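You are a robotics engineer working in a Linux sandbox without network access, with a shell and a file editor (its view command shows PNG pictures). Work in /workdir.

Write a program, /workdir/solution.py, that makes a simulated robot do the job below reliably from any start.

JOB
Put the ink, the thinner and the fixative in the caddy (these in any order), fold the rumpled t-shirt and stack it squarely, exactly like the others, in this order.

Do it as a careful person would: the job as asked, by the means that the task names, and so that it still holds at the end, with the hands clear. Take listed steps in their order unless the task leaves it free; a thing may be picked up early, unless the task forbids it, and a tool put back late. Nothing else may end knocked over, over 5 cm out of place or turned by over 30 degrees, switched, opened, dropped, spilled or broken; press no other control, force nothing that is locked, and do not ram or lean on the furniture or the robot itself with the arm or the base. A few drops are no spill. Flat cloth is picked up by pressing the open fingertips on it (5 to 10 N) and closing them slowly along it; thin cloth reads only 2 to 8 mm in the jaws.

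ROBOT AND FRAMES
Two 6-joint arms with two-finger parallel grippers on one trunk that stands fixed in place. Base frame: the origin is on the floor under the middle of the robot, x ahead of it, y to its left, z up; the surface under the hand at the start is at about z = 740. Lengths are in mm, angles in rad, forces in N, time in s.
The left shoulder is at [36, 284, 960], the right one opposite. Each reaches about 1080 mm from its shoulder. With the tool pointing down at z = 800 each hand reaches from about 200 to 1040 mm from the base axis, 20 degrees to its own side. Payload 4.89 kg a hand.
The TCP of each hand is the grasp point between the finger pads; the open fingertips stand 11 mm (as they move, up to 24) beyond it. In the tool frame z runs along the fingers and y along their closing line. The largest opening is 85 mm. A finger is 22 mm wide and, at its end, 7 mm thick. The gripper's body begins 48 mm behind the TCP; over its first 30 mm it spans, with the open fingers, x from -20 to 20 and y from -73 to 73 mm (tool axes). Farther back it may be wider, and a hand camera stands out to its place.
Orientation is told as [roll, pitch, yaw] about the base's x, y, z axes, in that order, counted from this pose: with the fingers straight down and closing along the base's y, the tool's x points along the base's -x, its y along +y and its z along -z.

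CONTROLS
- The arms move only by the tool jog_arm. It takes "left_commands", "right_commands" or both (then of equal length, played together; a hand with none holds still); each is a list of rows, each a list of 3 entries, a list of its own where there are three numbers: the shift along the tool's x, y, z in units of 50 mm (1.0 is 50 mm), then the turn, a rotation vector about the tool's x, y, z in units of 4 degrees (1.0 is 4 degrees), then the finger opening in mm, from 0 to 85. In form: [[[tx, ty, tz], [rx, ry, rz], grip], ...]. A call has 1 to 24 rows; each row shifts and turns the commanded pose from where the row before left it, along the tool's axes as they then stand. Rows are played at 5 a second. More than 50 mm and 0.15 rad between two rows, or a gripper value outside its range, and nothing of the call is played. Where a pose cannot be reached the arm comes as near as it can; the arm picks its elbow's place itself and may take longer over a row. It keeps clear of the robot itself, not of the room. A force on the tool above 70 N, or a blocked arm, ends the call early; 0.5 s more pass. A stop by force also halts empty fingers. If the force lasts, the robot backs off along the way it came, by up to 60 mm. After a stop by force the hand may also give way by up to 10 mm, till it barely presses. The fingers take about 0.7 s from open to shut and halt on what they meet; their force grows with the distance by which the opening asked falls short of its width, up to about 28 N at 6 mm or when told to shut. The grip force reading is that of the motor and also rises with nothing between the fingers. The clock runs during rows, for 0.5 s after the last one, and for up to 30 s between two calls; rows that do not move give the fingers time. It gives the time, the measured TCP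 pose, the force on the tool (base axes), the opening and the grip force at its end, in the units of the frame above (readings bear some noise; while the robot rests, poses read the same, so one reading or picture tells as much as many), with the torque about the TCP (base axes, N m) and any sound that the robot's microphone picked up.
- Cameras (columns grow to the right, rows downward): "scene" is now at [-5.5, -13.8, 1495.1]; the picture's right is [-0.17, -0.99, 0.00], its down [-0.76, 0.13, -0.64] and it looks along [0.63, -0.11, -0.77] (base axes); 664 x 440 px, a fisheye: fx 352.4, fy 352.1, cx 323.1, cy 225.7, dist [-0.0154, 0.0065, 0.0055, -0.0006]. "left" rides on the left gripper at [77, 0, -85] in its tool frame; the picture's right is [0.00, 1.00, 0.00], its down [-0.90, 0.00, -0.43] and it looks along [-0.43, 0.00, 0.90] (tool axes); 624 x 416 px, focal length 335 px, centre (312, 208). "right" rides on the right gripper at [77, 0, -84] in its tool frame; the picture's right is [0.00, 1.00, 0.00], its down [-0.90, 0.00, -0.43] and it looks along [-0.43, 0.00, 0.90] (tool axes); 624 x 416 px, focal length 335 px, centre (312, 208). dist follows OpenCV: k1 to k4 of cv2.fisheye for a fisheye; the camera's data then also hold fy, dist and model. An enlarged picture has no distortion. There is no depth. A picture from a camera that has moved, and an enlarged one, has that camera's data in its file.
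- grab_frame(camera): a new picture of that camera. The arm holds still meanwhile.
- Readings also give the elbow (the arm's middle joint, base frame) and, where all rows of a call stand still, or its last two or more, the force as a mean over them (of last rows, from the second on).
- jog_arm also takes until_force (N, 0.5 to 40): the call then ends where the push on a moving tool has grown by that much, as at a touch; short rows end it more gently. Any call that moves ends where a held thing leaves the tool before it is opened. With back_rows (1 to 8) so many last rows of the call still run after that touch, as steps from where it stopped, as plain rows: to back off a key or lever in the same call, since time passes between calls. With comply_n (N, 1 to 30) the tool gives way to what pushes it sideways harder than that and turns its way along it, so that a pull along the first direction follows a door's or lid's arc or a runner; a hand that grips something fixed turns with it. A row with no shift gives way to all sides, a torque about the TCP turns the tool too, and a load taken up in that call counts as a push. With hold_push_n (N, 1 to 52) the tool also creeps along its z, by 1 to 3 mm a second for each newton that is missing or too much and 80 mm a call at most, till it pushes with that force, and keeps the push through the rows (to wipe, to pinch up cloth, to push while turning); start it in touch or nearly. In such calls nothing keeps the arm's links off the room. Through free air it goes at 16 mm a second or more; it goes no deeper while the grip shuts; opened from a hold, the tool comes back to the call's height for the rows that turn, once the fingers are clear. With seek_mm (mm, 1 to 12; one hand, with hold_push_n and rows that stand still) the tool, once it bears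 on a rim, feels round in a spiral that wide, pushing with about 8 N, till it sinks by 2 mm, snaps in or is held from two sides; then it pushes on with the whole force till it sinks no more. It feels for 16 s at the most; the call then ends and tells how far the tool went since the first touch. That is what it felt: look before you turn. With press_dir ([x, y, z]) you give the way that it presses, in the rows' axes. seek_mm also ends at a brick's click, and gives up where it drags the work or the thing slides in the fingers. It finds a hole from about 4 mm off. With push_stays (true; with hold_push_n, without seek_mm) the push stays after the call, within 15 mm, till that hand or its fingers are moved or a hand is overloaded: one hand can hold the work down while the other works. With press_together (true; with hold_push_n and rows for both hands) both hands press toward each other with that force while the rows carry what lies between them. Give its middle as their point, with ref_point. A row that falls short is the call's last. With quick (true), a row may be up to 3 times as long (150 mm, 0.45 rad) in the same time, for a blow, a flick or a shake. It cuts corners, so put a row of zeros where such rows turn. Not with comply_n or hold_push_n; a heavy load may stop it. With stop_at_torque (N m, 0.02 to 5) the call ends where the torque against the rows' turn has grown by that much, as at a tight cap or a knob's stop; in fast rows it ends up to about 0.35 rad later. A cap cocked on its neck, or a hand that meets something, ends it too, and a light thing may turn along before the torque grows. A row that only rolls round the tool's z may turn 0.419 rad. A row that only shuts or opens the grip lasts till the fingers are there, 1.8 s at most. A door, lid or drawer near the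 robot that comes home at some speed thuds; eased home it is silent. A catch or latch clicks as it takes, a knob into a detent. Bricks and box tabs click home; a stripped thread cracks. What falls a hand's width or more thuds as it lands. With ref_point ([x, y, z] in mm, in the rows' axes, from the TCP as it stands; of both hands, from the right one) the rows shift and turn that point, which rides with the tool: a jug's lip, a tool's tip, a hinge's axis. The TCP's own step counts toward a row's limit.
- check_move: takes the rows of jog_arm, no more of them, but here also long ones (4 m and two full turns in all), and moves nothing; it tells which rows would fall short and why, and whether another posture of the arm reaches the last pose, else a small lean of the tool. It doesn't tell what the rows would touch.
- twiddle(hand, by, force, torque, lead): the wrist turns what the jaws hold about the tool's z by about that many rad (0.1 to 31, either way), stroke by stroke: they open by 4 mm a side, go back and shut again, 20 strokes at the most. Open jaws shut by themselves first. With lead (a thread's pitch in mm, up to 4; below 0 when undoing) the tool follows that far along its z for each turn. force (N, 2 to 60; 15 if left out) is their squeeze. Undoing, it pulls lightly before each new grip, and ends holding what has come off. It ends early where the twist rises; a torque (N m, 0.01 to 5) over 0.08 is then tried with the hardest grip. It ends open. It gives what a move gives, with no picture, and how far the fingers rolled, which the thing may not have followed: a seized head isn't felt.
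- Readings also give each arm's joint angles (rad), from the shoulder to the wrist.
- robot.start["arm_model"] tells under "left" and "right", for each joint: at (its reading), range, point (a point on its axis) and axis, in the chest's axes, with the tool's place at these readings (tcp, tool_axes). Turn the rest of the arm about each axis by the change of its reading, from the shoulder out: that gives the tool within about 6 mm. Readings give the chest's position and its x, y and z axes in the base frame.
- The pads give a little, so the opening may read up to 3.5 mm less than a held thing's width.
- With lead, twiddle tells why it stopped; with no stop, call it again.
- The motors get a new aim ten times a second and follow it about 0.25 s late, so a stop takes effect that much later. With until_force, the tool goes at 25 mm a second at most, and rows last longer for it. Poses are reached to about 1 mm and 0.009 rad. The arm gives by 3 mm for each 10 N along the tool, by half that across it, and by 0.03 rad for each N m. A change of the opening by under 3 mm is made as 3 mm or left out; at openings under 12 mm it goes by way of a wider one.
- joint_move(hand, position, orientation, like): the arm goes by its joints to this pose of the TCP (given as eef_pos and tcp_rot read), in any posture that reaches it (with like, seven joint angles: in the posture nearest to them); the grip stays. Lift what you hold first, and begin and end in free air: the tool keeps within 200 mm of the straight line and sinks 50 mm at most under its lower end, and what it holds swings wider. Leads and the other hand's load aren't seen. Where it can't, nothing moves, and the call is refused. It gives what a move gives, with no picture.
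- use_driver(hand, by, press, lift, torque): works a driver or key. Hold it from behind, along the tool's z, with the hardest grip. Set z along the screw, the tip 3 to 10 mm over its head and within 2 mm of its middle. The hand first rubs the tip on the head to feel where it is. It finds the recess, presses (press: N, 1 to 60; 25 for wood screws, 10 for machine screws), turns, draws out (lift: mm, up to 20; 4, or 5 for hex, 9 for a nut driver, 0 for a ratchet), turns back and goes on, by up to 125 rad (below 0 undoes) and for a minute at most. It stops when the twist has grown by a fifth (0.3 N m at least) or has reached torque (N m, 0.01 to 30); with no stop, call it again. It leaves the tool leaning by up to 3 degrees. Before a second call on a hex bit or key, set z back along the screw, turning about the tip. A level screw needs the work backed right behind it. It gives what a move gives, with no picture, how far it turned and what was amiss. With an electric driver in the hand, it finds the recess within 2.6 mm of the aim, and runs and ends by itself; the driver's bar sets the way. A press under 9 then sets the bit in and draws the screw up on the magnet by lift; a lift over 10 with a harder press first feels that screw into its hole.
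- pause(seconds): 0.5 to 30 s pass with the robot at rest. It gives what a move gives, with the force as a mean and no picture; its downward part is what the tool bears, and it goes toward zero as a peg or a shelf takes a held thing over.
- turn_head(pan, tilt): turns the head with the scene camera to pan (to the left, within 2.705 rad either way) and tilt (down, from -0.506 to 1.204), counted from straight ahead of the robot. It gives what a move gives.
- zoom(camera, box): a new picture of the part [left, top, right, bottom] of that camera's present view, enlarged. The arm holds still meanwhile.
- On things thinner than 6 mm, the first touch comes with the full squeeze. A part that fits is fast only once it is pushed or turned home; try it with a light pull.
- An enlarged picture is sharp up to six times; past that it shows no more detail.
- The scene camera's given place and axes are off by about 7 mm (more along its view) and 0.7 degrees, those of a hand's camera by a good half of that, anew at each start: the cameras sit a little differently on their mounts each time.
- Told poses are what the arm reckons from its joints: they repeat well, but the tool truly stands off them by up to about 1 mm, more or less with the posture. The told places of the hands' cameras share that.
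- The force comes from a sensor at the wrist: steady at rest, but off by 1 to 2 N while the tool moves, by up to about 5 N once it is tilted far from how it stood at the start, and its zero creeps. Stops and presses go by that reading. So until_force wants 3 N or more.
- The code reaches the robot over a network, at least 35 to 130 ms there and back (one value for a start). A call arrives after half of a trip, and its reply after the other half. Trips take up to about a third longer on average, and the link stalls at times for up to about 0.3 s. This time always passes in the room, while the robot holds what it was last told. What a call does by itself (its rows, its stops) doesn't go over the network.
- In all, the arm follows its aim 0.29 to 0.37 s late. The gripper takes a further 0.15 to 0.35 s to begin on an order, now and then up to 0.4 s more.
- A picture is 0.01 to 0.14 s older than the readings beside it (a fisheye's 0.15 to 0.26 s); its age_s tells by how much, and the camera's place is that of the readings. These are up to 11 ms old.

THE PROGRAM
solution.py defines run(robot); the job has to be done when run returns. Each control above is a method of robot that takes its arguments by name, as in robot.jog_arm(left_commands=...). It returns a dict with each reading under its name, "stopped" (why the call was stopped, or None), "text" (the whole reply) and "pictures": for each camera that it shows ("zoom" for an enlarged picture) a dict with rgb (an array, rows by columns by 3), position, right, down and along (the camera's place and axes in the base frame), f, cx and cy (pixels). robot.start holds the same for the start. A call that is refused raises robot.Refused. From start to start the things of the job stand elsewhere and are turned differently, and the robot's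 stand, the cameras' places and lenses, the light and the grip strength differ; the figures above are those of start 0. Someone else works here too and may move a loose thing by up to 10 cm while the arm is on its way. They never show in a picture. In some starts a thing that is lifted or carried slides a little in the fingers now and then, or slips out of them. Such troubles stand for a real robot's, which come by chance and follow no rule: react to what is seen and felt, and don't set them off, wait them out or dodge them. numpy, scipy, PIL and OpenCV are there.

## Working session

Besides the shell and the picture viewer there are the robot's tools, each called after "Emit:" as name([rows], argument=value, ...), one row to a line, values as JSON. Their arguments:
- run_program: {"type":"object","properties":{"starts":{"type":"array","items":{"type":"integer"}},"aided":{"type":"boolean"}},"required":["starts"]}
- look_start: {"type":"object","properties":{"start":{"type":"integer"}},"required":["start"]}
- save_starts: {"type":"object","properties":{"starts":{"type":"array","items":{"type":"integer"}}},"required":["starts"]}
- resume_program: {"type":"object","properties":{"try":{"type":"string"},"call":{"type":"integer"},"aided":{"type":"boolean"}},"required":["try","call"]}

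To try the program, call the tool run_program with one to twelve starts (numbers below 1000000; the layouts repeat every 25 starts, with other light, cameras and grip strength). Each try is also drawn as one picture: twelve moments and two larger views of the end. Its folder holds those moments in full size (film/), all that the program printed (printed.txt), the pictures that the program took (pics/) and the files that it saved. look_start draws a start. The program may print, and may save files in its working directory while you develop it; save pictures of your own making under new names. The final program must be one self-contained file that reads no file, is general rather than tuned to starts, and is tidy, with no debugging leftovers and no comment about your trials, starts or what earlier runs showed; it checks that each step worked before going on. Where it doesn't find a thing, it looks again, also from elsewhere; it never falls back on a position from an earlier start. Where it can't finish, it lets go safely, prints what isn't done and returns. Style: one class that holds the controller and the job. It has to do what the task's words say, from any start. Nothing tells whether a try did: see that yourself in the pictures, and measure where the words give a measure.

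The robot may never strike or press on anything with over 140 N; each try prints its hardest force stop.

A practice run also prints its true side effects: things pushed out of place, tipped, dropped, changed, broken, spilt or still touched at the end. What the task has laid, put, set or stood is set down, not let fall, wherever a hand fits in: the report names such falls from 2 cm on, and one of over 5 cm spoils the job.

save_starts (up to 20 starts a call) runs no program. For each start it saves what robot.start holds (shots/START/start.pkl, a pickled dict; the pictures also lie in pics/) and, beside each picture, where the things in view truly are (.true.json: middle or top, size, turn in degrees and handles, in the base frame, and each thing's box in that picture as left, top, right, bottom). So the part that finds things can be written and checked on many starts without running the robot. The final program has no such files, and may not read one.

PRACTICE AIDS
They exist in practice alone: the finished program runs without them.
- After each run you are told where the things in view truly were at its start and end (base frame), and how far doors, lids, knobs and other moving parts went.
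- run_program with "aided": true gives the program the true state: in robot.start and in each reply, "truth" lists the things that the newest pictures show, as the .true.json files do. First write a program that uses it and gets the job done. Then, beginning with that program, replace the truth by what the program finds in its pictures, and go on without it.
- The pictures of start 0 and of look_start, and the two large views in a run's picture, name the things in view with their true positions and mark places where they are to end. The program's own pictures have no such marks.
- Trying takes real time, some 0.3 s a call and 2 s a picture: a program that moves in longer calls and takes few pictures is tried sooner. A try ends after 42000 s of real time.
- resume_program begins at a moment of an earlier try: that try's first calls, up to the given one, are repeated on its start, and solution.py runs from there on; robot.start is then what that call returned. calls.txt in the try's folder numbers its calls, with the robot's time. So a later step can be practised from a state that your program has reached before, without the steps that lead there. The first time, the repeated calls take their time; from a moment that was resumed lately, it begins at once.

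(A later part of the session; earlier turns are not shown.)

```bash
cd /workdir; cat tools/dev.py; cat /tmp/ed.py; grep -n "def fold_side" -A62 /tmp/src_014/4_shirt.py
```

```text
# ---- development wrapper (logging only)
import inspect, time, traceback, builtins
np.set_printoptions(suppress=True, precision=1, linewidth=250)
LOG = open("log.txt", "w"); T0 = time.time(); CLOCK_CAP, REAL_CAP, ONLY = 480, 4300, None
def say(*a): builtins.print(*a, file=LOG, flush=True)
def print(*a): say(*a) if a[0] == 'Setback:' else builtins.print(*a)
class Cut(BaseException): pass
SKIP = {"move", "play", "call", "run", "<module>", "fingers", "fold_and_stack", "stow_bottles", "<dictcomp>", "<genexpr>", "wrapped", "f"}
def stack():
    f = inspect.currentframe(); names = []
    while f:
        if f.f_code.co_filename == stack.__code__.co_filename and f.f_code.co_name not in SKIP | {"stack"} - ({"stack"} if "self" in f.f_locals else set()): names.append(f.f_code.co_name)
        f = f.f_back
    names = names[::-1]
    return "/".join(n for i, n in enumerate(names) if i == 0 or names[i - 1] != n)
class Proxy:
    def __init__(s, robot): s.r, s.start, s.Refused, s.n, s.job, s.clock, s.last, s.npic = robot, robot.start, robot.Refused, 0, None, 0, None, 0
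    def __getattr__(s, name):
        def call(**k):
            if s.clock > CLOCK_CAP or time.time() - T0 > REAL_CAP: raise Cut()
            s.n += 1
            try: r = getattr(s.r, name)(**k)
            except s.Refused as e: say(s.n, "REFUSED", name, e); raise
            s.clock = r.get("clock", s.clock)
            if "left_eef_pos" in r and name == "jog_arm":
                keep, s.job.state = s.job.state, r; t = ""
                for h in SIDE:
                    if h + "_commands" in k:
                        t += " | %s %s F%s w%.1f g%.0f" % (h[0], s.job.where(h)[:6].round().astype(int), np.round(r[h + "_contact_force"], 1), r[h + "_gripper_width"], r[h + "_grasp_force"])
                gap = s.job.clearance({h: s.job.where(h) for h in SIDE}); s.job.state = keep
                rows = len(next(v for key, v in k.items() if key.endswith("commands")))
                say(s.n, "t=%.1f r=%d" % (s.clock, time.time() - T0), stack(), "n%d" % rows, t, "gap%d" % gap if gap < 60 else "", "STOP " + r["stopped"] if r.get("stopped") else "", "SOUND " + str(r["sound"]) if r.get("sound") else "", *[l for l in r["text"].split("\n") if "out of reach" in l])
            elif r.get("pictures"):
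                s.npic += 1
                o = [o for o in r.get("truth") or [] if o["name"].startswith("painted")]
                d = {key: o[0].get(key) for key in ("own_corners", "neck", "top_z", "lies_open", "centre", "size", "yaw")} if o else None
                if ONLY: say("   truth", [(o["name"], np.round(o["centre"]), o.get("yaw"), o.get("size")) for o in r.get("truth") or [] if o["name"] in BOTTLE_HUES and "centre" in o])
                say(s.n, "t=%.1f" % s.clock, stack(), "PIC", s.npic, k.get("camera"), str(d).replace(".0", "") if d and d != s.last else ""); s.last = d or s.last
            return r
        return call
TIP = None
class Dev(Job):
    def set_down(s, hand, grip, slot, lift):
        global TIP
        if TIP is None: return Job.set_down(s, hand, grip, slot, lift)
        tip, TIP = TIP, None; now = s.where(hand); say("   TIPPING", tip)
        goal = s.pose(now, now[2] + 10, now[5], 0, tip * way(now[5]))
        s.move({hand: [s.altered(now, z=now[2] + 12), goal]}); s.let_go([hand], 60); s.robot.pause(seconds=2)
        raise RuntimeError("tipped")
    def find_bottles(s, pictures, **k):
        r = Job.find_bottles(s, pictures, **k); say("   bottles", k, {n: (f[0].round(), round(bearing(f[1])), round(float(h))) for n, (f, h) in r.items()}); return r
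    def snap(s, tag, view, centre, marks=(), half=400):
        im = np.ascontiguousarray(np.uint8(np.clip(view, 0, 255))); px = lambda p: (int((p[1] - GRID[0, 0, 1]) / CELL), int((p[0] - GRID[0, 0, 0]) / CELL))
        for P, c in marks:
            if len(P) > 3: cv2.polylines(im, [np.int32([px(p) for p in P])], True, c, 1)
            else: [cv2.circle(im, px(p), 3, c, 1) for p in P]
        a = px(centre); h = int(half / CELL); im = cv2.copyMakeBorder(im, h, h, h, h, 0)[max(a[1], 0):a[1] + 2 * h, max(a[0], 0):a[0] + 2 * h][::-1, ::-1].copy()
        cv2.putText(im, "%d %s" % (s.robot.clock, tag), (3, 12), 0, .45, (255, 255, 0)); cv2.imwrite("v%03d_%s.png" % (s.robot.n, tag), im[:, :, ::-1])
    def find_cloth(s, pictures, z):
        ok = Job.find_cloth(s, pictures, z); s.view = s.top_view(pictures, z)[0]
        say("   cloth", ok, s.cloth_centre, s.cloth_centre is not None and ("area", len(s.cloth) * 4, "rect", s.rectangle(s.cloth)[1] * 2, "print", s.print_area))
        if s.cloth_centre is not None and pictures[0].get("model") != "fisheye": s.snap("cloth", s.view, s.cloth_centre, [(s.outline, (0, 255, 0))], 320)
        return ok
    def find_pile(s, pictures, z):
        r = Job.find_pile(s, pictures, z); say("   pile", z, r and (r[0][0], round(bearing(r[0][1]), 1), r[1] * 2))
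        if r and pictures[0].get("model") != "fisheye": s.snap("pile", s.top_view(pictures, z)[0], r[0][0], [([place(r[0], a * r[1][0], b * r[1][1]) for a, b in ((1, 1), (1, -1), (-1, -1), (-1, 1))], (0, 255, 0))], 200)
        return r
    def grasp(s, plans, *a, **k):
        say("   plan", {h: p[:2] for h, p in plans[0][0].items()}, "->", {h: p for h, p in plans[0][-1].items()})
        s.snap("grip", s.view, s.cloth_centre, [([p[:2]], (255, 0, 0)) for p in plans[0][0].values()] + [([p[:2]], (0, 0, 255)) for p in plans[0][-1].values()], 320)
        return Job.grasp(s, plans, *a, **k)
    def best_tracks(s, options, *a):
        t, room = s.choose(options, *a); say("   room", round(room), {h: t[h][0].round() for h in t})
        if room < 3: raise RuntimeError("no room for the hands")
        return t
    def recover(s, e):
        say("!!! SETBACK", e, [f.name for f in traceback.extract_tb(e.__traceback__)]); return Job.recover(s, e)
for _name in ("fold_place", "sleeves_place", "find_hem", "flat_frame", "pull_taut", "centred", "end_corners", "measure_caddy", "stack_fault", "collar_lane", "work_place"):
    def _w(name):
        def wrapped(s, *a, **k):
            r = getattr(Job, name)(s, *a, **k); say("   " + name, str(r).replace("array", "").replace("np.float64", "").replace("np.float32", "").replace(", dtype=float32", ""))
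            if name == "pull_taut": s.robot.grab_frame(camera="scene")
            return r
        return wrapped
    if hasattr(Job, _name): setattr(Dev, _name, _w(_name))
CADDIES = [[640, -65], [572, -72], [726, -193], [619, -222], [572, -100], [518, 150], [610, -57], [802, -431], [659, -94], [611, -167], [700, -126], [590, 128], [664, -178], [639, -10], [680, -58], [708, -143], [711, -240], [652, -103], [584, -51], [695, -239], [670, -234], [666, -289], [568, -85], [615, -313], [589, -155]]
VARIANTS = {0: {'TIP': 35}, 13: {'TIP': -35}, 16: {'TIP': 35}, 10: {'STACK_TOLERANCE': 0}}
STACK_TOLERANCE = 999
def run(robot):
    c = [o["centre"][:2] for o in robot.start.get("truth") or [] if o["name"] == "caddy"]
    if c:
        layout = int(np.argmin(length(np.array(CADDIES) - c[0]))); globals().update(VARIANTS.get(layout, {})); say("layout", layout, VARIANTS.get(layout))
    p = Proxy(robot); j = p.job = Dev(p)
    try: getattr(j, ONLY)() if ONLY else j.run()
    except Cut: print("cut"); say("CUT")
    except Exception: say(traceback.format_exc()); print(traceback.format_exc()[-300:])
    print("end", round(p.clock), round(time.time() - T0)); LOG.close()
def sub(f,a,b,n=1):
    s=open(f).read(); assert s.count(a)>=1,(f,a); assert n==0 or s.count(a)==n,(f,a,s.count(a)); open(f,'w').write(s.replace(a,b))
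def cut(f,a,b,new):
    s=open(f).read(); i=s.index(a); k=s.index(b,i); open(f,'w').write(s[:i]+new+s[k:])
M,V,B,S=['/workdir/src/%s.py'%n for n in ('1_motion','2_vision','3_bottles','4_shirt')]
402:    def fold_side(self, frame, side, limit, other_half):
403-        """Folds one side in, sleeve and hem together if both hands can, till nothing lies much beyond the limit.
404-
405-        The other edge is this far from the middle at the hem. Gives the frame in which the shirt then lies.
406-        """
407-        for _ in range(5):
408-            collar = place(frame, local(frame, self.cloth)[0].min(), self.collar_lane(frame))
409-            frame = collar, unit(place(frame, 400, self.edges(frame, 400)[int(side < 0)] + side * other_half) - collar)
410-            along, across = local(frame, self.cloth)
411-            across = across * side
412-            starts, goals = [], []
413-            for part, scores, crease, slack in ((along < 260, across - 0.35 * np.abs(along - 125), limit, 24),
414-                                                (along > 330, across + along, HEM_HALF_WIDTH, 18))[::ORDER]:
415-                if (across[part] > crease + 30).any():
416-                    starts.append(self.grip_point(scores - 1000 * ~part, left_of(frame[1])))
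417-                    station, offset = local(frame, starts[-1])
418-                    goals.append(place(frame, station, side * (2 * crease + slack) - offset))
419-            if not starts:
420-                return frame
421-            plans = [self.arcs(dict(zip(hands, starts)), dict(zip(hands, goals)), 16 + roll / 5, roll)
422-                     for count in range(min(len(starts), MOST_HANDS), 0, -1) for roll in (ROLL, ROLL / 2)
423-                     for hands in itertools.permutations(SIDE, count)]
424-            tracks = self.grasp(plans, yaw=bearing(frame[1]), mirrored=True)
425-            self.carry(tracks, 30, needs_all=False)
426-            self.let_go(tracks)
427-            self.look_at_shirt(place(frame, 220), height=10)
428-        raise RuntimeError("a side doesn't stay folded")
429-
430:    def fold_sides(self, frame):
431-        """Folds the flat shirt to a strip; gives the strip's frame."""
432-        first = -1 if length(place(frame, 220, -150)) < length(place(frame, 220, 150)) else 1
433-        frame = self.fold_side(frame, first, FOLDED_HALF_WIDTH, np.ptp(self.edges(frame, 400)) / 2)
434-        excess = first * self.edges(frame, 120)[int(first > 0)] - FOLDED_HALF_WIDTH
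435-        frame = self.fold_side(frame, -first, FOLDED_HALF_WIDTH - np.clip(0.4 * excess, -6, 6), HEM_HALF_WIDTH)
436-        frame = self.centred(frame, 90, 50)
437-        along, across = local(frame, self.cloth)
438-        if np.abs(across).max() > FOLDED_HALF_WIDTH + 30 or along.max() < 400:
439-            raise RuntimeError("the sides aren't folded straight")
440-        return frame
441-
442-    def end_corners(self, frame, inset, margin):
443-        """Places for the two hands just inside the corners of a strip's far end, and the strip's length."""
444-        along, across = local(frame, self.cloth)
445-        end = np.median([along[np.abs(across - lane) < 5].max(initial=0) for lane in np.linspace(-60, 60, 7)])
446-        edges = self.edges(frame, end - 32)
447-        return {"left": place(frame, end - inset, edges[1] - margin),
448-                "right": place(frame, end - inset, edges[0] + margin)}, end
449-
450-    def fold_hem(self, frame):
451-        """Folds the hem up to the collar; gives the packet's frame."""
452-        starts, end = self.end_corners(frame, 28, 20)
453-        station = 2 * FOLDED_LENGTH - (end - 28) + 33
454-        goals = {hand: place(frame, station, local(frame, start)[1]) for hand, start in starts.items()}
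455-        plans = [self.arcs(starts, goals, 29 + roll / 5, roll) for roll in (ROLL, ROLL / 2, 0)]
456-        self.carry(self.grasp(plans, (22, 30), press=True, mirrored=True), 30)
457-        self.let_go(SIDE)
458-        self.look_at_shirt(place(frame, 115), NARROW, height=16)
459-        frame = self.centred(frame, 70, 35)
460-        along, across = local(frame, self.cloth)
461-        if np.abs(across).max() > FOLDED_HALF_WIDTH + 30 or abs(along.max() - FOLDED_LENGTH) > 35:
462-            raise RuntimeError("the hem isn't folded straight")
463-        return frame
464-
465-    def stack(self, frame):
466-        """Lifts the packet by its fold and lays it, face up, on the pile."""
467-        starts, end = self.end_corners(frame, 22, 24)
468-        self.measure_pile()
469-        pile, top, hang = self.pile[0], TABLE + 40, end - 25
470-        centre, span = (starts["left"] + starts["right"]) / 2, length(starts["left"] - starts["right"])
471-        aside = local(frame, centre)[1]
472-        angle, pile_angle = bearing(frame[1]) + 90, bearing(pile[1]) + 90
473-        last = 46 - end / 2
474-        raised = [*centre - 0.8 * hang * frame[1], top + hang + 20, angle]
475-        waypoints = [self.abreast(centre - back * frame[1], TABLE + height, angle, span)
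476-                     for back, height in ((0, 0), (15, 50))]
477-        waypoints += self.swing([*centre, TABLE, angle], raised, span)
478-        waypoints += self.swing(raised, [*place(pile, last + hang + 40, aside), top + hang + 50, pile_angle], span)
479-        lowering = [self.abreast(place(pile, last + short, aside), top + height, pile_angle, span)
480-                    for short, height in ((hang + 30, hang), (25, 45), (0, 28))]
481-        tracks = self.grasp([waypoints + lowering], (18, 26), opening=50, press=True, mirrored=True)
482-        self.carry({hand: track[:-3] for hand, track in tracks.items()})
483-        self.carry({hand: track[-3:] for hand, track in tracks.items()}, 30)
484-        self.let_go(SIDE, 34)
485-
486-    def stack_fault(self):
487-        """How far the stack's outline stands out from that of the pile before, or its print lies off the pile's."""
488-        frame, half, motif = self.pile
489-        now = self.find_pile(self.survey(frame[0], 450, NARROW), TABLE + 55)
490-        if now is None:
491-            return np.inf
492-        overhang = np.abs(local(frame, now[0][0])) + now[1] - half
```

View /workdir/view/s6.png

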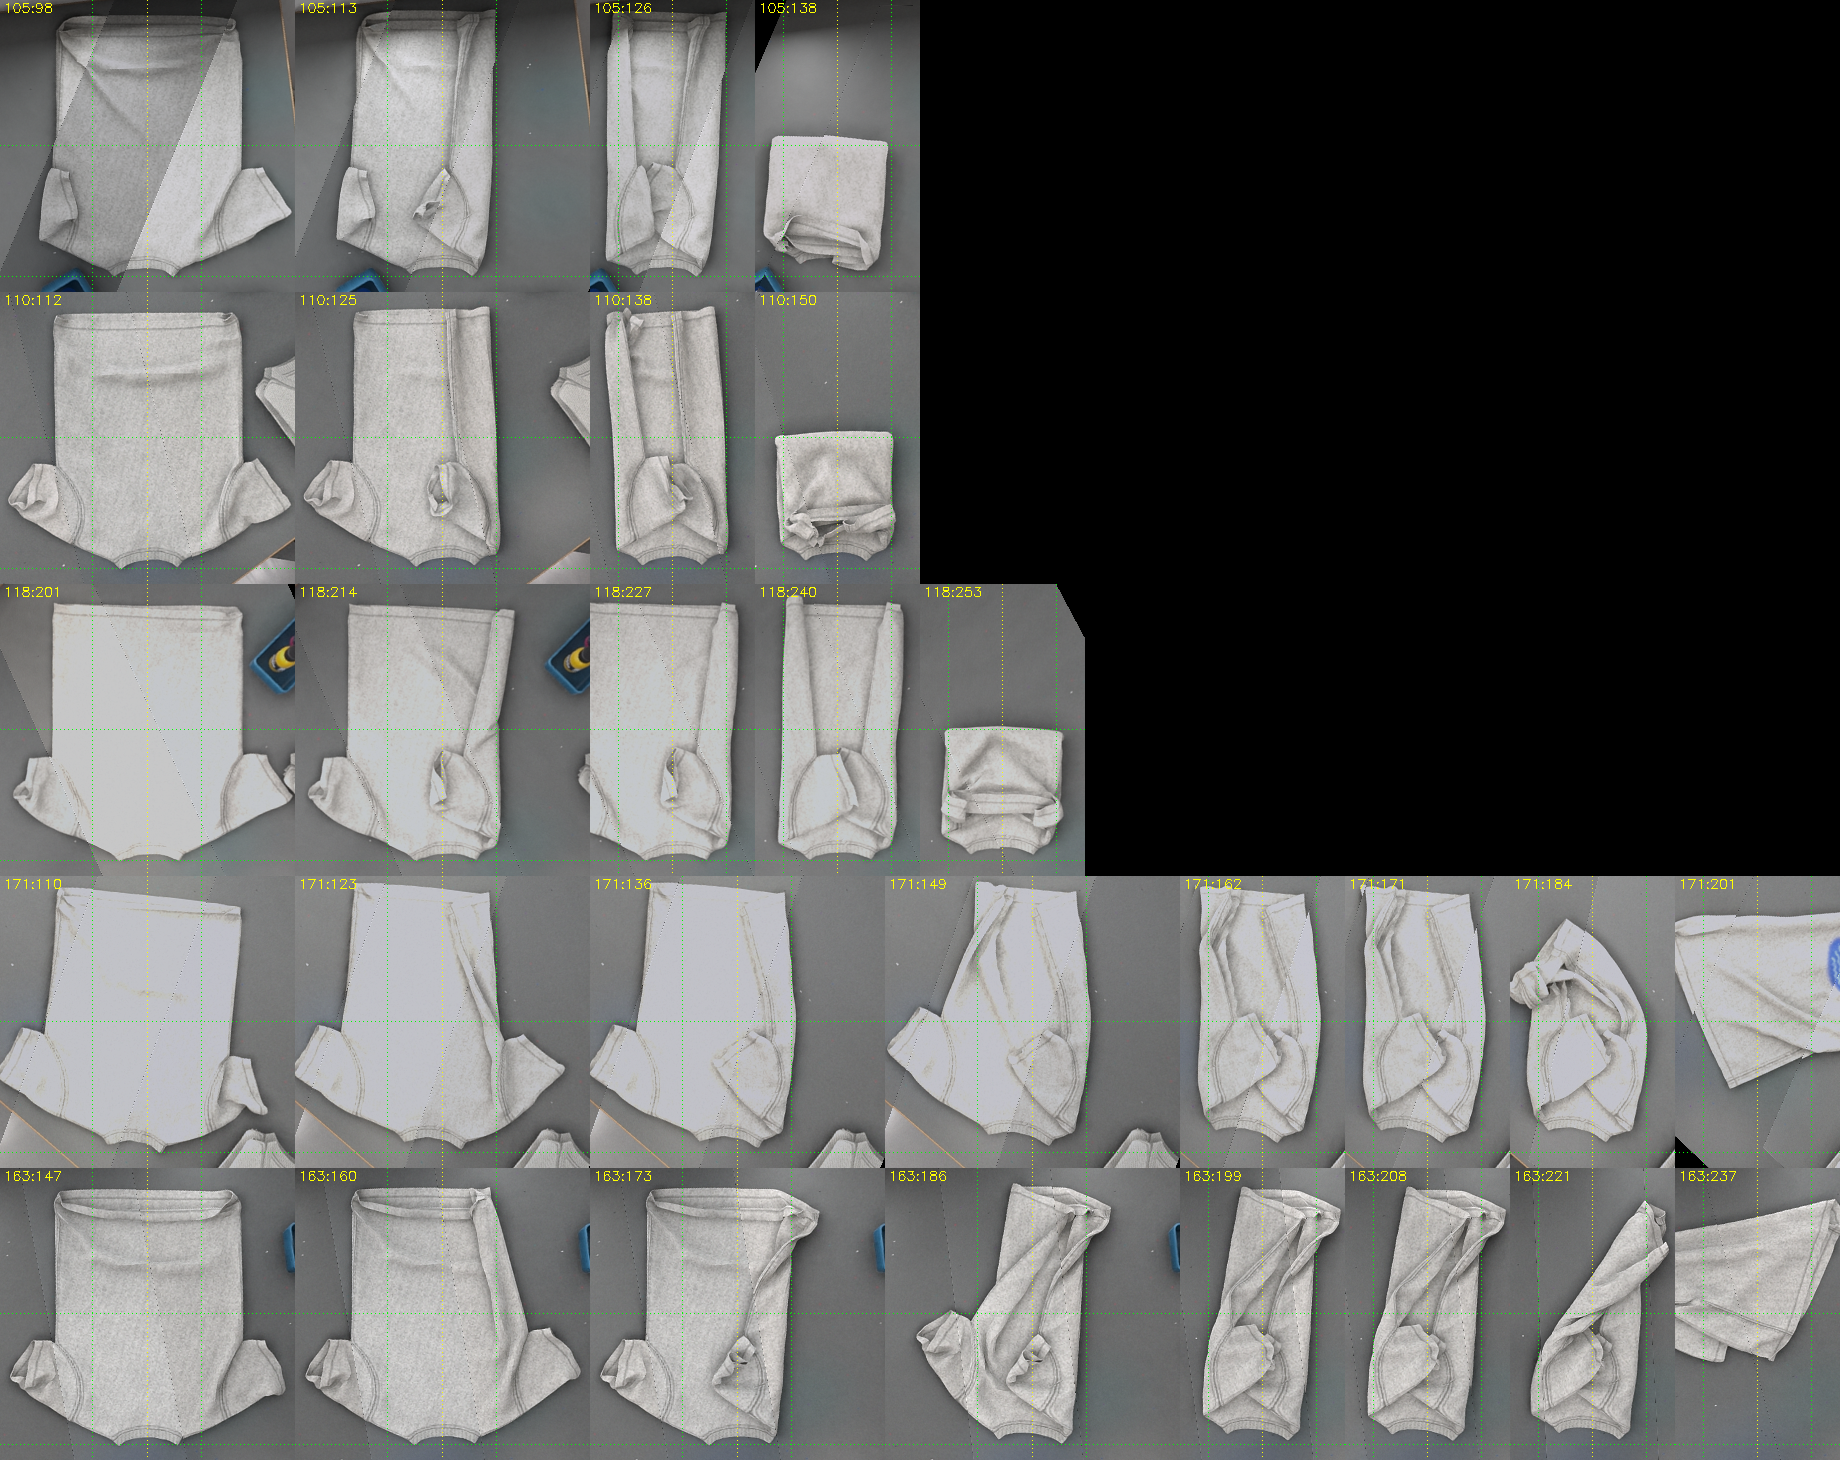

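```bash
cd /workdir; grep -n "variant\|VAR\|\"a\"\|'a'\|\"b\"\|'b'\|\"d\"\|'d'" exp/e4.py | head -20; ls runs/014_*/ -d; for d in runs/014_*; do echo $d; grep -A1 "   plan" $d/log.txt | grep "room" | cut -c1-200 | sed -n 1,9p; done 2>/dev/null | head -120
```

```text
1:VAR=[('a','Z1'),('a','Z4'),('a','Z3'),('b','Z5'),('b','Z6'),('c','Z3'),('c','Z5'),('c','Z4'),('Pa','Z1'),('Pb','Z1'),('c','Z6'),('d','Z4')]
54:    b=B(robot); k=variant(robot); fv,zv=VAR[k]; say('variant',k,fv,zv)
83:                grab({h:hem[s]}); fold(b,{h:(target(hem[s],s,80)-e*(25 if fv=='a' else 0),yawfor(h,n))}); release(b,[h]); park(b,[h])
90:    if fv in'ab': hems(fv=='b'); b.pic('scene',[150,70,450,370]); sleeves()
91:    elif fv=='d': sleeves(); b.pic('scene',[150,70,450,370]); hem=frame(b)[3]; hems(False)
runs/014_start100/
runs/014_start101/
runs/014_start105/
runs/014_start106/
runs/014_start107/
runs/014_start110/
runs/014_start111/
runs/014_start113/
runs/014_start118/
runs/014_start121/
runs/014_start122/
runs/014_start123/
runs/014_start100
   room 34 {'left': array([818.,  61., 740.,   0.,   0., -83.,   0.]), 'right': array([ 845., -153.,  740.,    0.,    0.,  -83.,    0.])}
   room 65 {'left': array([ 600.,  552.,  740.,    0.,    0., -110.,    0.]), 'right': array([501., 274., 740.,   0.,   0.,  70.,   0.])}
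   room 9 {'right': array([311., 327., 740.,  -0.,   0.,  32.,   0.]), 'left': array([ 616.,  429.,  740.,   -0.,    0., -148.,    0.])}
   room 31 {'right': array([535., -40., 740.,   0.,  -0.,  -8.,   0.]), 'left': array([753., 204., 740.,   0.,  -0.,  32.,   0.])}
   room 36 {'left': array([647., 356., 740.,  11., -19., -60.,   0.]), 'right': array([709., 247., 740., -11.,  19., 120.,   0.])}
   room 32 {'left': array([462., 256., 740.,   9., -16., -61.,   0.]), 'right': array([525., 143., 740.,  -9.,  16., -61.,   0.])}
runs/014_start101
   room 49 {'left': array([731.,  -9., 740.,   0.,   0., -60.,   0.]), 'right': array([ 840., -196.,  740.,    0.,    0.,  120.,    0.])}
   room 29 {'left': array([ 564.,  476.,  740.,    0.,    0., -104.,    0.]), 'right': array([494., 187., 740.,   0.,   0.,  76.,   0.])}
   room 25 {'left': array([405.,  43., 740.,   0.,  -0., -13.,   0.]), 'right': array([724.,  32., 740.,   0.,  -0., -13.,   0.])}
   room 44 {'left': array([505., 451., 740.,   0.,   0., -15.,   0.]), 'right': array([788., 295., 740.,   0.,   0.,  25.,   0.])}
   room 35 {'left': array([ 752.,  205.,  740.,   -6.,  -21., -106.,    0.]), 'right': array([723., 101., 740.,   6.,  21.,  74.,   0.])}
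   room 41 {'left': array([ 564.,  280.,  740.,   -4.,  -18., -103.,    0.]), 'right': array([ 531.,  139.,  740.,    4.,   18., -103.,    0.])}
runs/014_start105
   room 35 {'left': array([755.,  75., 740.,   0.,   0., -49.,   0.]), 'right': array([898., -92., 740.,   0.,   0., 131.,   0.])}
   room 60 {'left': array([526., 594., 740.,   0.,   0., -97.,   0.]), 'right': array([491., 298., 740.,   0.,   0., -97.,   0.])}
   room 21 {'left': array([ 653., -201.,  740.,    0.,    0.,   -8.,    0.]), 'right': array([ 980., -151.,  740.,    0.,    0.,   -8.,    0.])}
   room 29 {'left': array([717., 181., 740.,   0.,   0.,  -6.,   0.])}
   room 16 {'left': array([1005.,   71.,  740.,   -4.,  -22.,  -65.,    0.]), 'right': array([978., -84., 740.,   4.,  22.,  80.,   0.])}
   room 61 {'left': array([ 803.,  104.,  740.,   -4.,  -18., -102.,    0.]), 'right': array([771., -47., 740.,   4.,  18.,  78.,   0.])}
runs/014_start106
   room 13 {'left': array([713.,  11., 740.,   0.,   0., -10.,   0.]), 'right': array([ 854., -157.,  740.,    0.,    0.,  130.,    0.])}
   room 65 {'left': array([ 575.,  516.,  740.,    0.,    0., -100.,    0.]), 'right': array([522., 228., 740.,   0.,   0.,  80.,   0.])}
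   room 25 {'right': array([808., 105., 740.,   0.,   0.,  -2.,   0.]), 'left': array([490.,  34., 740.,   0.,   0.,  -2.,   0.])}
   room 49 {'left': array([821., 377., 740.,   0.,   0.,  -3.,   0.])}
   room 49 {'left': array([546., 461., 740.,   0.,   0.,  -2.,   0.])}
   room 50 {'left': array([807., 310., 740.,  -1., -22., -93.,   0.]), 'right': array([799., 179., 740.,   1.,  22.,  87.,   0.])}
   room 48 {'left': array([611., 338., 740.,  -1., -18., -92.,   0.]), 'right': array([605., 180., 740.,   1.,  18., -92.,   0.])}
runs/014_start107
   room 63 {'right': array([ 918., -284.,  740.,    0.,   -0.,  122.,    0.])}
   room 60 {'left': array([ 789., -180.,  740.,    0.,    0.,  -36.,    0.]), 'right': array([1023., -354.,  740.,    0.,    0.,  -26.,    0.])}
   room 65 {'left': array([ 666.,  243.,  740.,    0.,    0., -120.,    0.]), 'right': array([522., -10., 740.,   0.,   0.,  60.,   0.])}
   room 23 {'left': array([ 517., -141.,  740.,    0.,   -0.,  -15.,    0.]), 'right': array([ 852., -143.,  740.,    0.,   -0.,  -15.,    0.])}
   room 38 {'left': array([654., 288., 740.,   0.,   0., -16.,   0.]), 'right': array([933., 121., 740.,   0.,   0.,  14.,   0.])}
   room 53 {'left': array([ 891.,   52.,  740.,   -6.,  -21., -105.,    0.]), 'right': array([860., -66., 740.,   6.,  21.,  75.,   0.])}
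   room 61 {'left': array([ 704.,  116.,  740.,   -4.,  -17., -104.,    0.]), 'right': array([668., -22., 740.,   4.,  17.,  76.,   0.])}
runs/014_start110
   room 35 {'left': array([801.,  98., 740.,   0.,   0., -72.,   0.]), 'right': array([ 871., -112.,  740.,    0.,    0.,  108.,    0.])}
   room 8 {'left': array([ 553.,  488.,  740.,    0.,    0., -107.,    0.]), 'right': array([ 470.,  214.,  740.,    0.,    0., -107.,    0.])}
   room 27 {'left': array([316., 105., 740.,   0.,  -0., -35.,   0.]), 'right': array([622.,  -5., 740.,   0.,  -0., -35.,   0.])}
   room 60 {'left': array([588., 462., 740.,   0.,   0., -35.,   0.]), 'right': array([781., 214., 740.,   0.,   0.,   5.,   0.])}
   room 41 {'left': array([ 742.,  198.,  740.,  -12.,  -19., -123.,    0.]), 'right': array([659.,  70., 740.,  12.,  19.,  57.,   0.])}
   room 34 {'left': array([ 575.,  301.,  740.,  -10.,  -15., -124.,    0.]), 'right': array([490., 175., 740.,  10.,  15.,  56.,   0.])}
runs/014_start111
   room 43 {'left': array([780., -38., 740.,   0.,   0., -76.,   0.]), 'right': array([ 835., -250.,  740.,    0.,    0.,  104.,    0.])}
   room 29 {'left': array([552., 584., 740.,   0.,   0., -97.,   0.]), 'right': array([517., 292., 740.,   0.,   0., -97.,   0.])}
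   room 35 {'right': array([741., 234., 740.,   0.,   0.,  -0.,   0.]), 'left': array([428., 179., 740.,   0.,   0.,  -0.,   0.])}
   room 49 {'left': array([739., 512., 740.,   0.,   0.,  -1.,   0.])}
   room 49 {'left': array([459., 582., 740.,  -0.,   0.,   0.,   0.])}
   room 52 {'left': array([724., 442., 740.,  -0., -22., -90.,   0.]), 'right': array([724., 304., 740.,   0.,  22.,  90.,   0.])}
   room 15 {'left': array([520., 458., 740.,   0., -18., -88.,   0.]), 'right': array([525., 304., 740.,  -0.,  18., -88.,   0.])}
runs/014_start113
   room 58 {'left': array([830., 114., 740.,   0.,   0., -52.,   0.]), 'right': array([967., -60., 740.,   0.,   0.,  -7.,   0.])}
   room 33 {'left': array([ 551.,  598.,  740.,    0.,    0., -102.,    0.]), 'right': array([ 490.,  313.,  740.,    0.,    0., -102.,    0.])}
   room 20 {'left': array([421., 126., 740.,   0.,   0., -11.,   0.]), 'right': array([736., 139., 740.,   0.,   0., -11.,   0.])}
   room 49 {'left': array([507., 527., 740.,   0.,   0., -10.,   0.])}
   room 50 {'left': array([764., 374., 740.,  -3., -22., -99.,   0.]), 'right': array([739., 215., 740.,   3.,  22., -99.,   0.])}
   room 40 {'left': array([ 571.,  395.,  740.,   -3.,  -18., -100.,    0.]), 'right': array([545., 247., 740.,   3.,  18.,  80.,   0.])}
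runs/014_start118
   room 61 {'left': array([772., 108., 740.,   0.,   0., -46.,   0.]), 'right': array([928., -52., 740.,   0.,   0., 149.,   0.])}
   room 61 {'left': array([773., 108., 740.,   0.,   0., -46.,   0.]), 'right': array([928., -51., 740.,   0.,   0., 149.,   0.])}
   room 65 {'left': array([771., 107., 740.,   0.,   0., -41.,   0.])}
   room 7 {'left': array([736., 322., 740.,   0.,   0.,   3.,   0.]), 'right': array([366., 305., 740.,   0.,   0.,   3.,   0.])}
   room -38 {'left': array([731., 103., 740.,   0.,   0., -34.,   0.]), 'right': array([467., 284., 740.,   0.,   0., -34.,   0.])}
   room -39 {'left': array([731., 103., 740.,   0.,   0., -35.,   0.]), 'right': array([469., 283., 740.,   0.,   0., -35.,   0.])}
   room 65 {'left': array([ 836.,  519.,  740.,    0.,    0., -128.,    0.])}
   room -28 {'left': array([719., 323., 740.,   0.,   0.,   0.,   0.]), 'right': array([315., 321., 740.,   0.,   0.,   0.,   0.])}
   room -27 {'left': array([719., 325., 740.,   0.,   0.,   1.,   0.]), 'right': array([315., 320., 740.,   0.,   0.,   1.,   0.])}
runs/014_start121
   room 31 {'right': array([ 889., -241.,  740.,    0.,   -0.,   89.,    0.])}
   room 33 {'left': array([ 759., -140.,  740.,    0.,    0.,  -50.,    0.]), 'right': array([ 939., -353.,  740.,    0.,    0.,  130.,    0.])}
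   room 31 {'left': array([714., 186., 740.,   0.,   0., -91.,   0.]), 'right': array([ 708., -107.,  740.,    0.,    0.,  -91.,    0.])}
   room 49 {'left': array([704., -63., 740.,  -0.,  -0.,  -4.,   0.])}
   room 49 {'left': array([719., -12., 740.,   0.,   0.,  -3.,   0.])}
   room 49 {'left': array([730., -22., 740.,   0.,   0.,  -1.,   0.])}
   room 49 {'right': array([732., -38., 740.,  -0.,   0.,   1.,   0.])}
   room 49 {'right': array([733., -52., 740.,   0.,  -0.,   3.,   0.])}
   room 49 {'left': array([712., 255., 740.,  -0.,   0.,   6.,   0.])}
runs/014_start122
   room 61 {'left': array([738.,  45., 740.,   0.,   0., -74.,   0.]), 'right': array([ 797., -166.,  740.,    0.,    0.,  106.,    0.])}
   room 29 {'left': array([ 586.,  464.,  740.,    0.,    0., -107.,    0.]), 'right': array([501., 184., 740.,   0.,   0.,  73.,   0.])}
   room 32 {'left': array([351., 108., 740.,   0.,  -0., -23.,   0.]), 'right': array([690.,  67., 740.,   0.,  -0., -23.,   0.])}
   room 32 {'left': array([540., 516., 740.,   0.,   0., -24.,   0.]), 'right': array([789., 315., 740.,   0.,   0.,  26.,   0.])}
   room 41 {'left': array([ 744.,  236.,  740.,  -10.,  -20., -116.,    0.]), 'right': array([ 693.,  130.,  740.,   10.,   20., -116.,    0.])}
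   room 49 {'left': array([ 574.,  334.,  740.,   -8.,  -16., -115.,    0.]), 'right': array([514., 205., 740.,   8.,  16.,  65.,   0.])}
runs/014_start123
   room 43 {'right': array([ 819., -307.,  740.,    0.,   -0.,   89.,    0.])}
   room 43 {'left': array([ 732., -168.,  740.,    0.,    0.,  -61.,    0.]), 'right': array([ 874., -421.,  740.,    0.,    0.,  119.,    0.])}
   room 41 {'left': array([680., 189., 740.,   0.,   0., -94.,   0.]), 'right': array([ 662., -100.,  740.,    0.,    0.,   86.,    0.])}
   room -6 {'left': array([ 616., -197.,  740.,    0.,    0.,  -44.,    0.]), 'right': array([ 939., -140.,  740.,    0.,    0.,   -4.,    0.])}
   room -6 {'left': array([ 616., -197.,  740.,    0.,    0.,  -44.,    0.]), 'right': array([ 939., -140.,  740.,    0.,    0.,   -4.,    0.])}
   room -6 {'left': array([ 617., -197.,  740.,    0.,    0.,  -44.,    0.]), 'right': array([ 940., -140.,  740.,    0.,    0.,   -4.,    0.])}
   room -6 {'left': array([ 617., -197.,  740.,    0.,    0.,  -44.,    0.]), 'right': array([ 939., -140.,  740.,    0.,    0.,   -4.,    0.])}
```

```bash
cd /workdir; cat tools/mapsall.sh tools/maps.py tools/simall.sh tools/sim.py; ls view | head -100 | tr '\n' ' '
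```

```text
export OMP_NUM_THREADS=1 OPENBLAS_NUM_THREADS=1; cd /workdir
python3 tools/maps.py A $(seq 0 12) > /tmp/mA.txt 2>&1 & python3 tools/maps.py B $(seq 13 24) > /tmp/mB.txt 2>&1; wait; cat /tmp/mA.txt /tmp/mB.txt
python3 -c "
exec(open('/workdir/tools/vt.py').read()); import pickle
sheet('m',sum([pickle.load(open(f'/tmp/maps{k}.pkl','rb')) for k in 'AB'],[]),5)"
import sys,pickle
src=open('/workdir/tools/sim.py').read().split('for i in [int(a)')[0]; exec(src)
ims=[]
for i in map(int,sys.argv[2:]):
    f=F(i); j=Job(f); j.table=f.tab; j.boxes={'pile':(f.pile,np.array([114,99.]),785),'caddy':(f.cad,np.array([81,39.]),780),'bottles':(f.cad,np.array([74,22.]),820)}
    log=[]; oc=j.choose
    def ch(o,*t):
        r=oc(o,*t); log.append(r); return r
    j.choose=ch; t0=time.process_time(); fp=j.fold_place(); n=len(log)//6; t1=time.process_time()
    def win(fr,n,along):
        best=min([log[k:k+n] for k in range(0,len(log),n)],key=lambda g:length((g[0][0]['left'][-1][:2]+g[0][0]['right'][-1][:2])/2-place(fr,along))+abs(wrap(bearing(g[0][0]['left'][-1][:2]-g[0][0]['right'][-1][:2])-90-bearing(fr[1]))))
        return ' '.join('%d/%d'%(r,max(length(j.fit(h,p)[3:5]) for h in t for p in t[h] if p[2]<900)) for t,r in best)
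    w=win(fp,6,428); room=j.room_at(put(fp,FLAT)).min(); log.clear(); sp=j.sleeves_place(); w2=win(sp,2,0)
    print(i,'fold',fp[0].round(),round(bearing(fp[1])),'n',n,round(t1-t0,1),'s',w,'tab',round(room),'| slv',sp[0].round(),round(bearing(sp[1])),len(log)//2,w2,round(j.room_at(put(sp,SLV)).min()),flush=True)
    im=np.zeros(GRID.shape[:2]+(3,),np.uint8); im[j.on_table()]=70
    for h,c in (('left',(255,120,120)),('right',(120,255,120))):
        for r in (760,960): cv2.circle(im,px(BASE[h]),int(r/CELL),c,1)
    for P,c in ((boxpts(j.boxes['pile']),(255,255,255)),(boxpts(j.boxes['caddy']),(80,120,255)),(f.cloth,(160,160,160))): cv2.fillPoly(im,[np.int32([px(p) for p in P])],c)
    cv2.polylines(im,[np.int32([px(p) for p in put(fp,FLAT)])],True,(255,255,0),3); cv2.polylines(im,[np.int32([px(p) for p in put(sp,SLV)])],True,(255,0,255),3)
    ims.append(crop(im,100,1250,-620,750,0.5,f'{i} {w} | {w2}'))
pickle.dump(ims,open(f'/tmp/maps{sys.argv[1]}.pkl','wb'))
export OMP_NUM_THREADS=1 OPENBLAS_NUM_THREADS=1; cd /workdir
python3 tools/sim.py $(seq 0 12) > /tmp/simA.txt 2>&1 & python3 tools/sim.py $(seq 13 24) > /tmp/simB.txt 2>&1; wait; cat /tmp/simA.txt /tmp/simB.txt | sed 's/array//g' | cut -c1-260
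"""fake robot: python3 tools/sim.py [-v] STARTS   (toy renderer and toy cloth; checks rows, reach, gaps, code paths)"""
import os,sys
exec(open('/workdir/tools/vt.py').read()); os.chdir('/tmp')
G={}; exec(open('/workdir/exp/base.py').read(),G); ik,rpy,links,gap=G['ik'],G['rpy'],G['links'],G['gap']
V='-v' in sys.argv
HEAP=np.array([(78,-100),(122,-23),(95,40),(40,85),(-30,80),(-100,82),(-85,35),(-110,-10),(-60,-70),(10,-75)],float)
SLV=np.array([(15,222),(-50,195),(-45,160),(-290,152),(-290,-152),(-65,-160),(-45,-225),(15,-215)],float)
FLAT=np.vstack([SHIRT,(SHIRT*[1,-1])[::-1]])
def put(frame,P): return np.array([place(frame,a,b) for a,b in P])
def clip(P,a,b,keep):
    n=left_of(unit(b-a)); n=n*np.sign((keep-a)@n); out=[]
    for p,q in zip(P,np.roll(P,-1,0)):
        u,v=(p-a)@n,(q-a)@n
        if u>=0: out.append(p)
        if u*v<0: out.append(p+(q-p)*u/(u-v))
    return np.array(out)
class F:
    class Refused(Exception): pass
    def __init__(s,i):
        s.start=load(i); s.r={k:v for k,v in s.start.items() if k!='pictures'}; T=truth(i); s.n=0; s.head=(0,.9); s.pics=0; s.active=0
        p=T.get('folded white t-shirt') or dict(centre={6:[345,-70],14:[400,-170],16:[410,-240],22:[370,-60]}.get(i%25,[392,-210]),yaw=-90)
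        if i%25==12: p=dict(centre=[370,-160],yaw=-90)
        s.pile=(np.array(p['centre'][:2],float),way(p['yaw']+90)); s.cad=(np.array(T['caddy']['centre'][:2]),way(T['caddy']['yaw']))
        ax=way(-45. if i%25 in(2,21,23) else 0.); s.tab=(s.pile[0]-145*ax-150*left_of(ax),ax); s.bot={n:np.array(T[n]['centre'][:2]) for n in BOTTLE_HUES}
        o=T['painted t-shirt']; c=np.array(o['centre'][:2]); s.cloth=put((c,unit(np.array(o['neck'][:2])-c)),HEAP); s.st='heap'; s.held={}; s.top=0; s.worst=999; s.lean=0; s.room=999
    def tip(s,h): return np.array(s.r[h+'_eef_pos'])+24*rpy(s.r[h+'_tcp_rot'])[:,2]
    def turn_head(s,pan,tilt): s.head=(pan,tilt); return dict(s.r,stopped=None)
    def grab_frame(s,camera):
        s.pics+=1
        if camera=='scene':
            p,t=s.head; al=np.array([np.cos(p)*np.cos(t),np.sin(p)*np.cos(t),-np.sin(t)]); ri=np.array([np.sin(p),-np.cos(p),0]); P=dict(position=np.array([-5,-14,1495.]),right=ri,along=al,down=np.cross(al,ri),f=300,cx=332,cy=220); im=np.full((440,664,3),170,np.uint8)
        else:
            Rm=rpy(s.r[camera+'_tcp_rot']); P=dict(position=np.array(s.r[camera+'_eef_pos'])+Rm@[77,0,-85],right=Rm@[0,1,0],down=Rm@[-.902,0,-.432],along=Rm@[-.432,0,.902],f=335,cx=312,cy=208); im=np.full((416,624,3),170,np.uint8)
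        def draw(pts,zs,col):
            Q=np.array([[*q,z] for z in zs for q in pts]); c,r,d=Job.project(P,Q)
            if d.min()<20: return
            uv=np.int32(np.stack([c,r],1)*8); cv2.fillPoly(im,[cv2.convexHull(uv) if len(zs)>1 else uv],col,cv2.LINE_AA,3)
        rect=lambda f,a0,a1,b0,b1:put(f,[(a0,b0),(a1,b0),(a1,b1),(a0,b1)])
        for a in range(-200,800,100):
            for b in range(-200,1600,100): draw(rect(s.tab,a-3,a+(103 if a<700 else 100),b-3,b+103),[740],(110,110,110) if a>=0 and b>=0 else (90,90,90))
        for b in range(0,1400,100): draw(rect(s.tab,-3,3,b,b+100),[740],(170,120,70))
        for a in range(0,800,100): draw(rect(s.tab,a,a+100,-3,3),[740],(170,120,70))
        if s.cloth is not None: draw(s.cloth,[746],(210,210,210))
        draw(rect(s.pile,-107,107,-91,91),[760,778],(215,215,215)); t=np.arange(0,181,15.)
        draw(put(s.pile,way(t-90)*56-[11,0]),[778],(240,110,130)); draw(put(s.pile,way(t+90)*52-[11,0]),[778],(60,110,220))
        draw(rect(s.cad,-80,80,-37,37),[740,775],(20,80,120))
        for n,col in zip(BOTTLE_HUES,((200,25,85),(200,165,20),(20,65,190))):
            if n not in s.held.values(): draw(s.bot[n]+15*way(np.arange(0,360,20.)),[765,795],col); draw(s.bot[n]+9*way(np.arange(0,360,20.)),[795,814],(30,30,30))
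        return {'pictures':{camera:dict(P,rgb=im)}}
    def jog_arm(s,**k):
        r=s.r=dict(s.r,stopped=None); s.n+=1; H=[h for h in SIDE if h+'_commands' in k]; n=len(k[H[0]+'_commands']); assert 0<n<=24 and all(len(k[h+'_commands'])==n for h in H); bad=set(); t0=r['clock']
        if 'until_force' in k and len(H)==2:
            k=dict(k,**{h+'_commands':[[np.array(t)/8,np.array(w)/8,g] for t,w,g in k[h+'_commands'] for _ in range(8)] for h in H}); n*=8
        for i in range(n):
            for h in H:
                t,w,g=k[h+'_commands'][i]; assert np.linalg.norm(t)<=1 and np.linalg.norm(w)*np.radians(4)<=.15 and 0<=g<=85,(t,w,g)
                Rm=rpy(r[h+'_tcp_rot']); p=np.array(r[h+'_eef_pos'])+Rm@np.array(t)*50; Rm=Rm@Rotation.from_rotvec(np.array(w)*np.radians(4)).as_matrix(); q,sp=ik(h,p,Rm)
                jump=abs(q[6]-r[h+'_joint angles'][6])
                if (sp<3 or abs(q[6])>3.03 or jump>1 or q[3]>2.85 or not .25<q[5]<2.9) and h not in bad: bad.add(h); print('   !! call',s.n,h,'reach',p,round(sp),q,s.st)
                r[h+'_eef_pos']=p.round(1).tolist(); r[h+'_tcp_rot']=Rotation.from_matrix(Rm@DOWN).as_euler('xyz').round(3).tolist(); r[h+'_joint angles']=q.tolist()
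                tp=s.tip(h)
                if tp[2]<760: s.lean=max(s.lean,np.degrees(np.arccos(min(1,-Rm[2,2]))))
                if g==0 and h not in s.held and r[h+'_gripper_width']>0:
                    b=[m for m in s.bot if length(s.bot[m]-tp[:2])<9 and tp[2]<790]
                    if b: s.held[h]=b[0]
                    elif tp[2]<765 and cv2.pointPolygonTest(np.float32(s.cloth),tuple(tp[:2]),True)>3: s.held[h]='cloth'; s.__dict__.setdefault('p0',{})[h]=tp[:2]; s.top=0
                r[h+'_gripper_width']=g if g or h not in s.held else 3. if s.held[h]=='cloth' else 29.6
                if h in s.held: s.top=max(s.top,tp[2])
            r['clock']=round(r['clock']+(.2 if 'until_force' not in k else max(.2,np.linalg.norm(t)*2)),1)
            rel={h:s.held.pop(h) for h in H if h in s.held and k[h+'_commands'][i][2]>0}
            if rel: s.release(rel)
            gg=gap(*[links(h,r[h+'_eef_pos'],rpy(r[h+'_tcp_rot'])) for h in SIDE])
            if gg<s.worst:
                import inspect; s.worst=gg; s.at=('/'.join(f.function for f in inspect.stack(0)[2:7][::-1]),i,n,[s.tip(h).round() for h in SIDE])
            if 'until_force' in k and len(s.held)==2 and length(s.tip('left')-s.tip('right'))>(440 if s.st=='heap' else 310): r['stopped']='touch'; break
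        r['clock']=round(r['clock']+.6+(1 if not any(np.any(x[0]) for h in H for x in k[h+'_commands']) else 0),1)
        if 'cloth' in s.held.values(): s.active+=r['clock']-t0
        return r
    def release(s,rel):
        e={h:s.tip(h)[:2] for h in rel}
        for h,m in rel.items():
            if m!='cloth': s.bot[m]=e[h]; return
        if V: print('   release',s.st,e,round(s.top),s.r['clock'])
        if len(e)==1 and s.st in('flat','folding'):
            h=next(iter(e)); m=(e[h]+s.p0[h])/2; ax=s.lay2[1]; s.ones=getattr(s,'ones',0)+1; a,b=local(s.lay2,m); sg=np.sign(b)
            P=np.vstack([np.linspace(p,q,12)[:-1] for p,q in zip(s.cloth,np.roll(s.cloth,-1,0))]) if len(s.cloth)<200 else s.cloth
            A,B=local(s.lay2,P); lim=abs(b)-9+0.3*np.maximum(np.abs(A-a)-60,0) if a>-150 else abs(b)-5+0*A; s.cloth=place(s.lay2,A[:,None],(sg*np.minimum(sg*B,lim))[:,None]); s.st='folding'; return
        if len(e)==1:
            h=next(iter(e)); i=np.argmin(length(s.cloth-s.p0[h])); s.cloth[i]+=e[h]-s.p0[h]; return
        f=((e['left']+e['right'])/2,-left_of(unit(e['left']-e['right'])))
        if s.st=='heap': s.st,s.cloth='sleeves',put(f,SLV); s.lay1=f
        elif s.st=='sleeves': s.st,s.cloth='flat',put(f,FLAT-[428,0]); s.collar=place(f,-410); s.lay2=f
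        elif s.top>950: s.st,s.cloth='done',None; s.end=np.array(local(s.pile,f[0])),wrap(bearing(f[1])-bearing(s.pile[1]))
        else: s.cloth=clip(s.cloth,*[(e[h]+s.p0[h])/2+10*unit(e[h]-s.p0[h]) for h in SIDE],s.collar); s.st='folding'
class J(Job):
    def pull_taut(s,stage):
        if V:
            goal=s.abreast(np.array(stage[:2]),stage[2],stage[3],540); B=[s.body(h,s.fit(h,np.append(goal[h],s.where(h)[3:]))) for h in SIDE]
            print('   taut',np.round(stage),[s.where(h).round() for h in SIDE],s.gap(*B),[s.wall_room(b) for b in B])
        return super().pull_taut(stage)
    def collar_lane(s,frame):
        return local(frame,place(s.robot.lay2,-428))[1]
    def demand(s,e,l,c):
        if V: print('   demand',c,np.abs(e).max())
        return super().demand(e,l,c)
    def survey(s,*a,**k):
        r=super().survey(*a,**k)
        if V: print('   survey',a,[p['position'] for p in r])
        return r
    def best_tracks(s,options,*A):
        try: t=super().best_tracks(options,*A)
        except RuntimeError:
            for o in options[:1+2*V]:
                B={h:[s.body(h,s.fit(h,p)) for p in o[h]] for h in o}; print('    gaps',[round(s.gap(a,b)) for a,b in zip(*B.values())] if len(o)==2 else '',[[round(s.headroom(b)) for b in B[h]] for h in o])
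            if V: print(np.hstack([[s.fit(h,p)[:6] for p in options[0][h]] for h in o]).round())
            raise
        pass; B={h:[s.body(h,s.fit(h,p)) for p in t[h]] for h in t}
        room=min([s.headroom(b) for h in t for b in B[h]]+([s.gap(a,b) for a,b in zip(*B.values())] if len(t)==2 else [])); un=[round(max(abs(s.fit(h,p)[5]-p[5]) for p in t[h])) for h in t]
        if V or room<15 or max(un)>20: print('   plan',s.robot.st,'room',round(room),'unwound',un,{h:t[h][0].round() for h in t} if V else '')
        return t
    def recover(s,e):
        import traceback; print('   ',e,[f.name for f in traceback.extract_tb(e.__traceback__)],s.robot.st); s.fails=getattr(s,'fails',0)+1
        if s.fails>0: raise TimeoutError()
        super().recover(e)
for i in [int(a) for a in sys.argv[1:] if a!='-v']:
    f=F(i); t0=time.process_time(); J(f).run(); g=lambda n:getattr(f,n,None)
    print(i,f.st,'ones',g('ones'),'calls',f.n,'pics',f.pics,'clock',f.r['clock'],'held',round(f.active),'gap',round(f.worst),'lean',round(f.lean),'cpu',round(time.process_time()-t0),'lay1',g('lay1') and (f.lay1[0].round(),round(bearing(f.lay1[1]))),'lay2',g('lay2') and (f.lay2[0].round(),round(bearing(f.lay2[1]))),'bot',[np.round(local(f.cad,b)[0]).item() for b in f.bot.values()],g('end') and f.end[0],flush=True)
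    if f.worst<20: print('      worst',f.at)
a.png all.png b.png e.png e14.png h.png m.png s.png s1.png s2.png s3.png s4.png s5.png s6.png sheet_a.png sheet_b.png sheet_c.png t1.png t2.png t3.png t4.png tops.png tops2.png 
```

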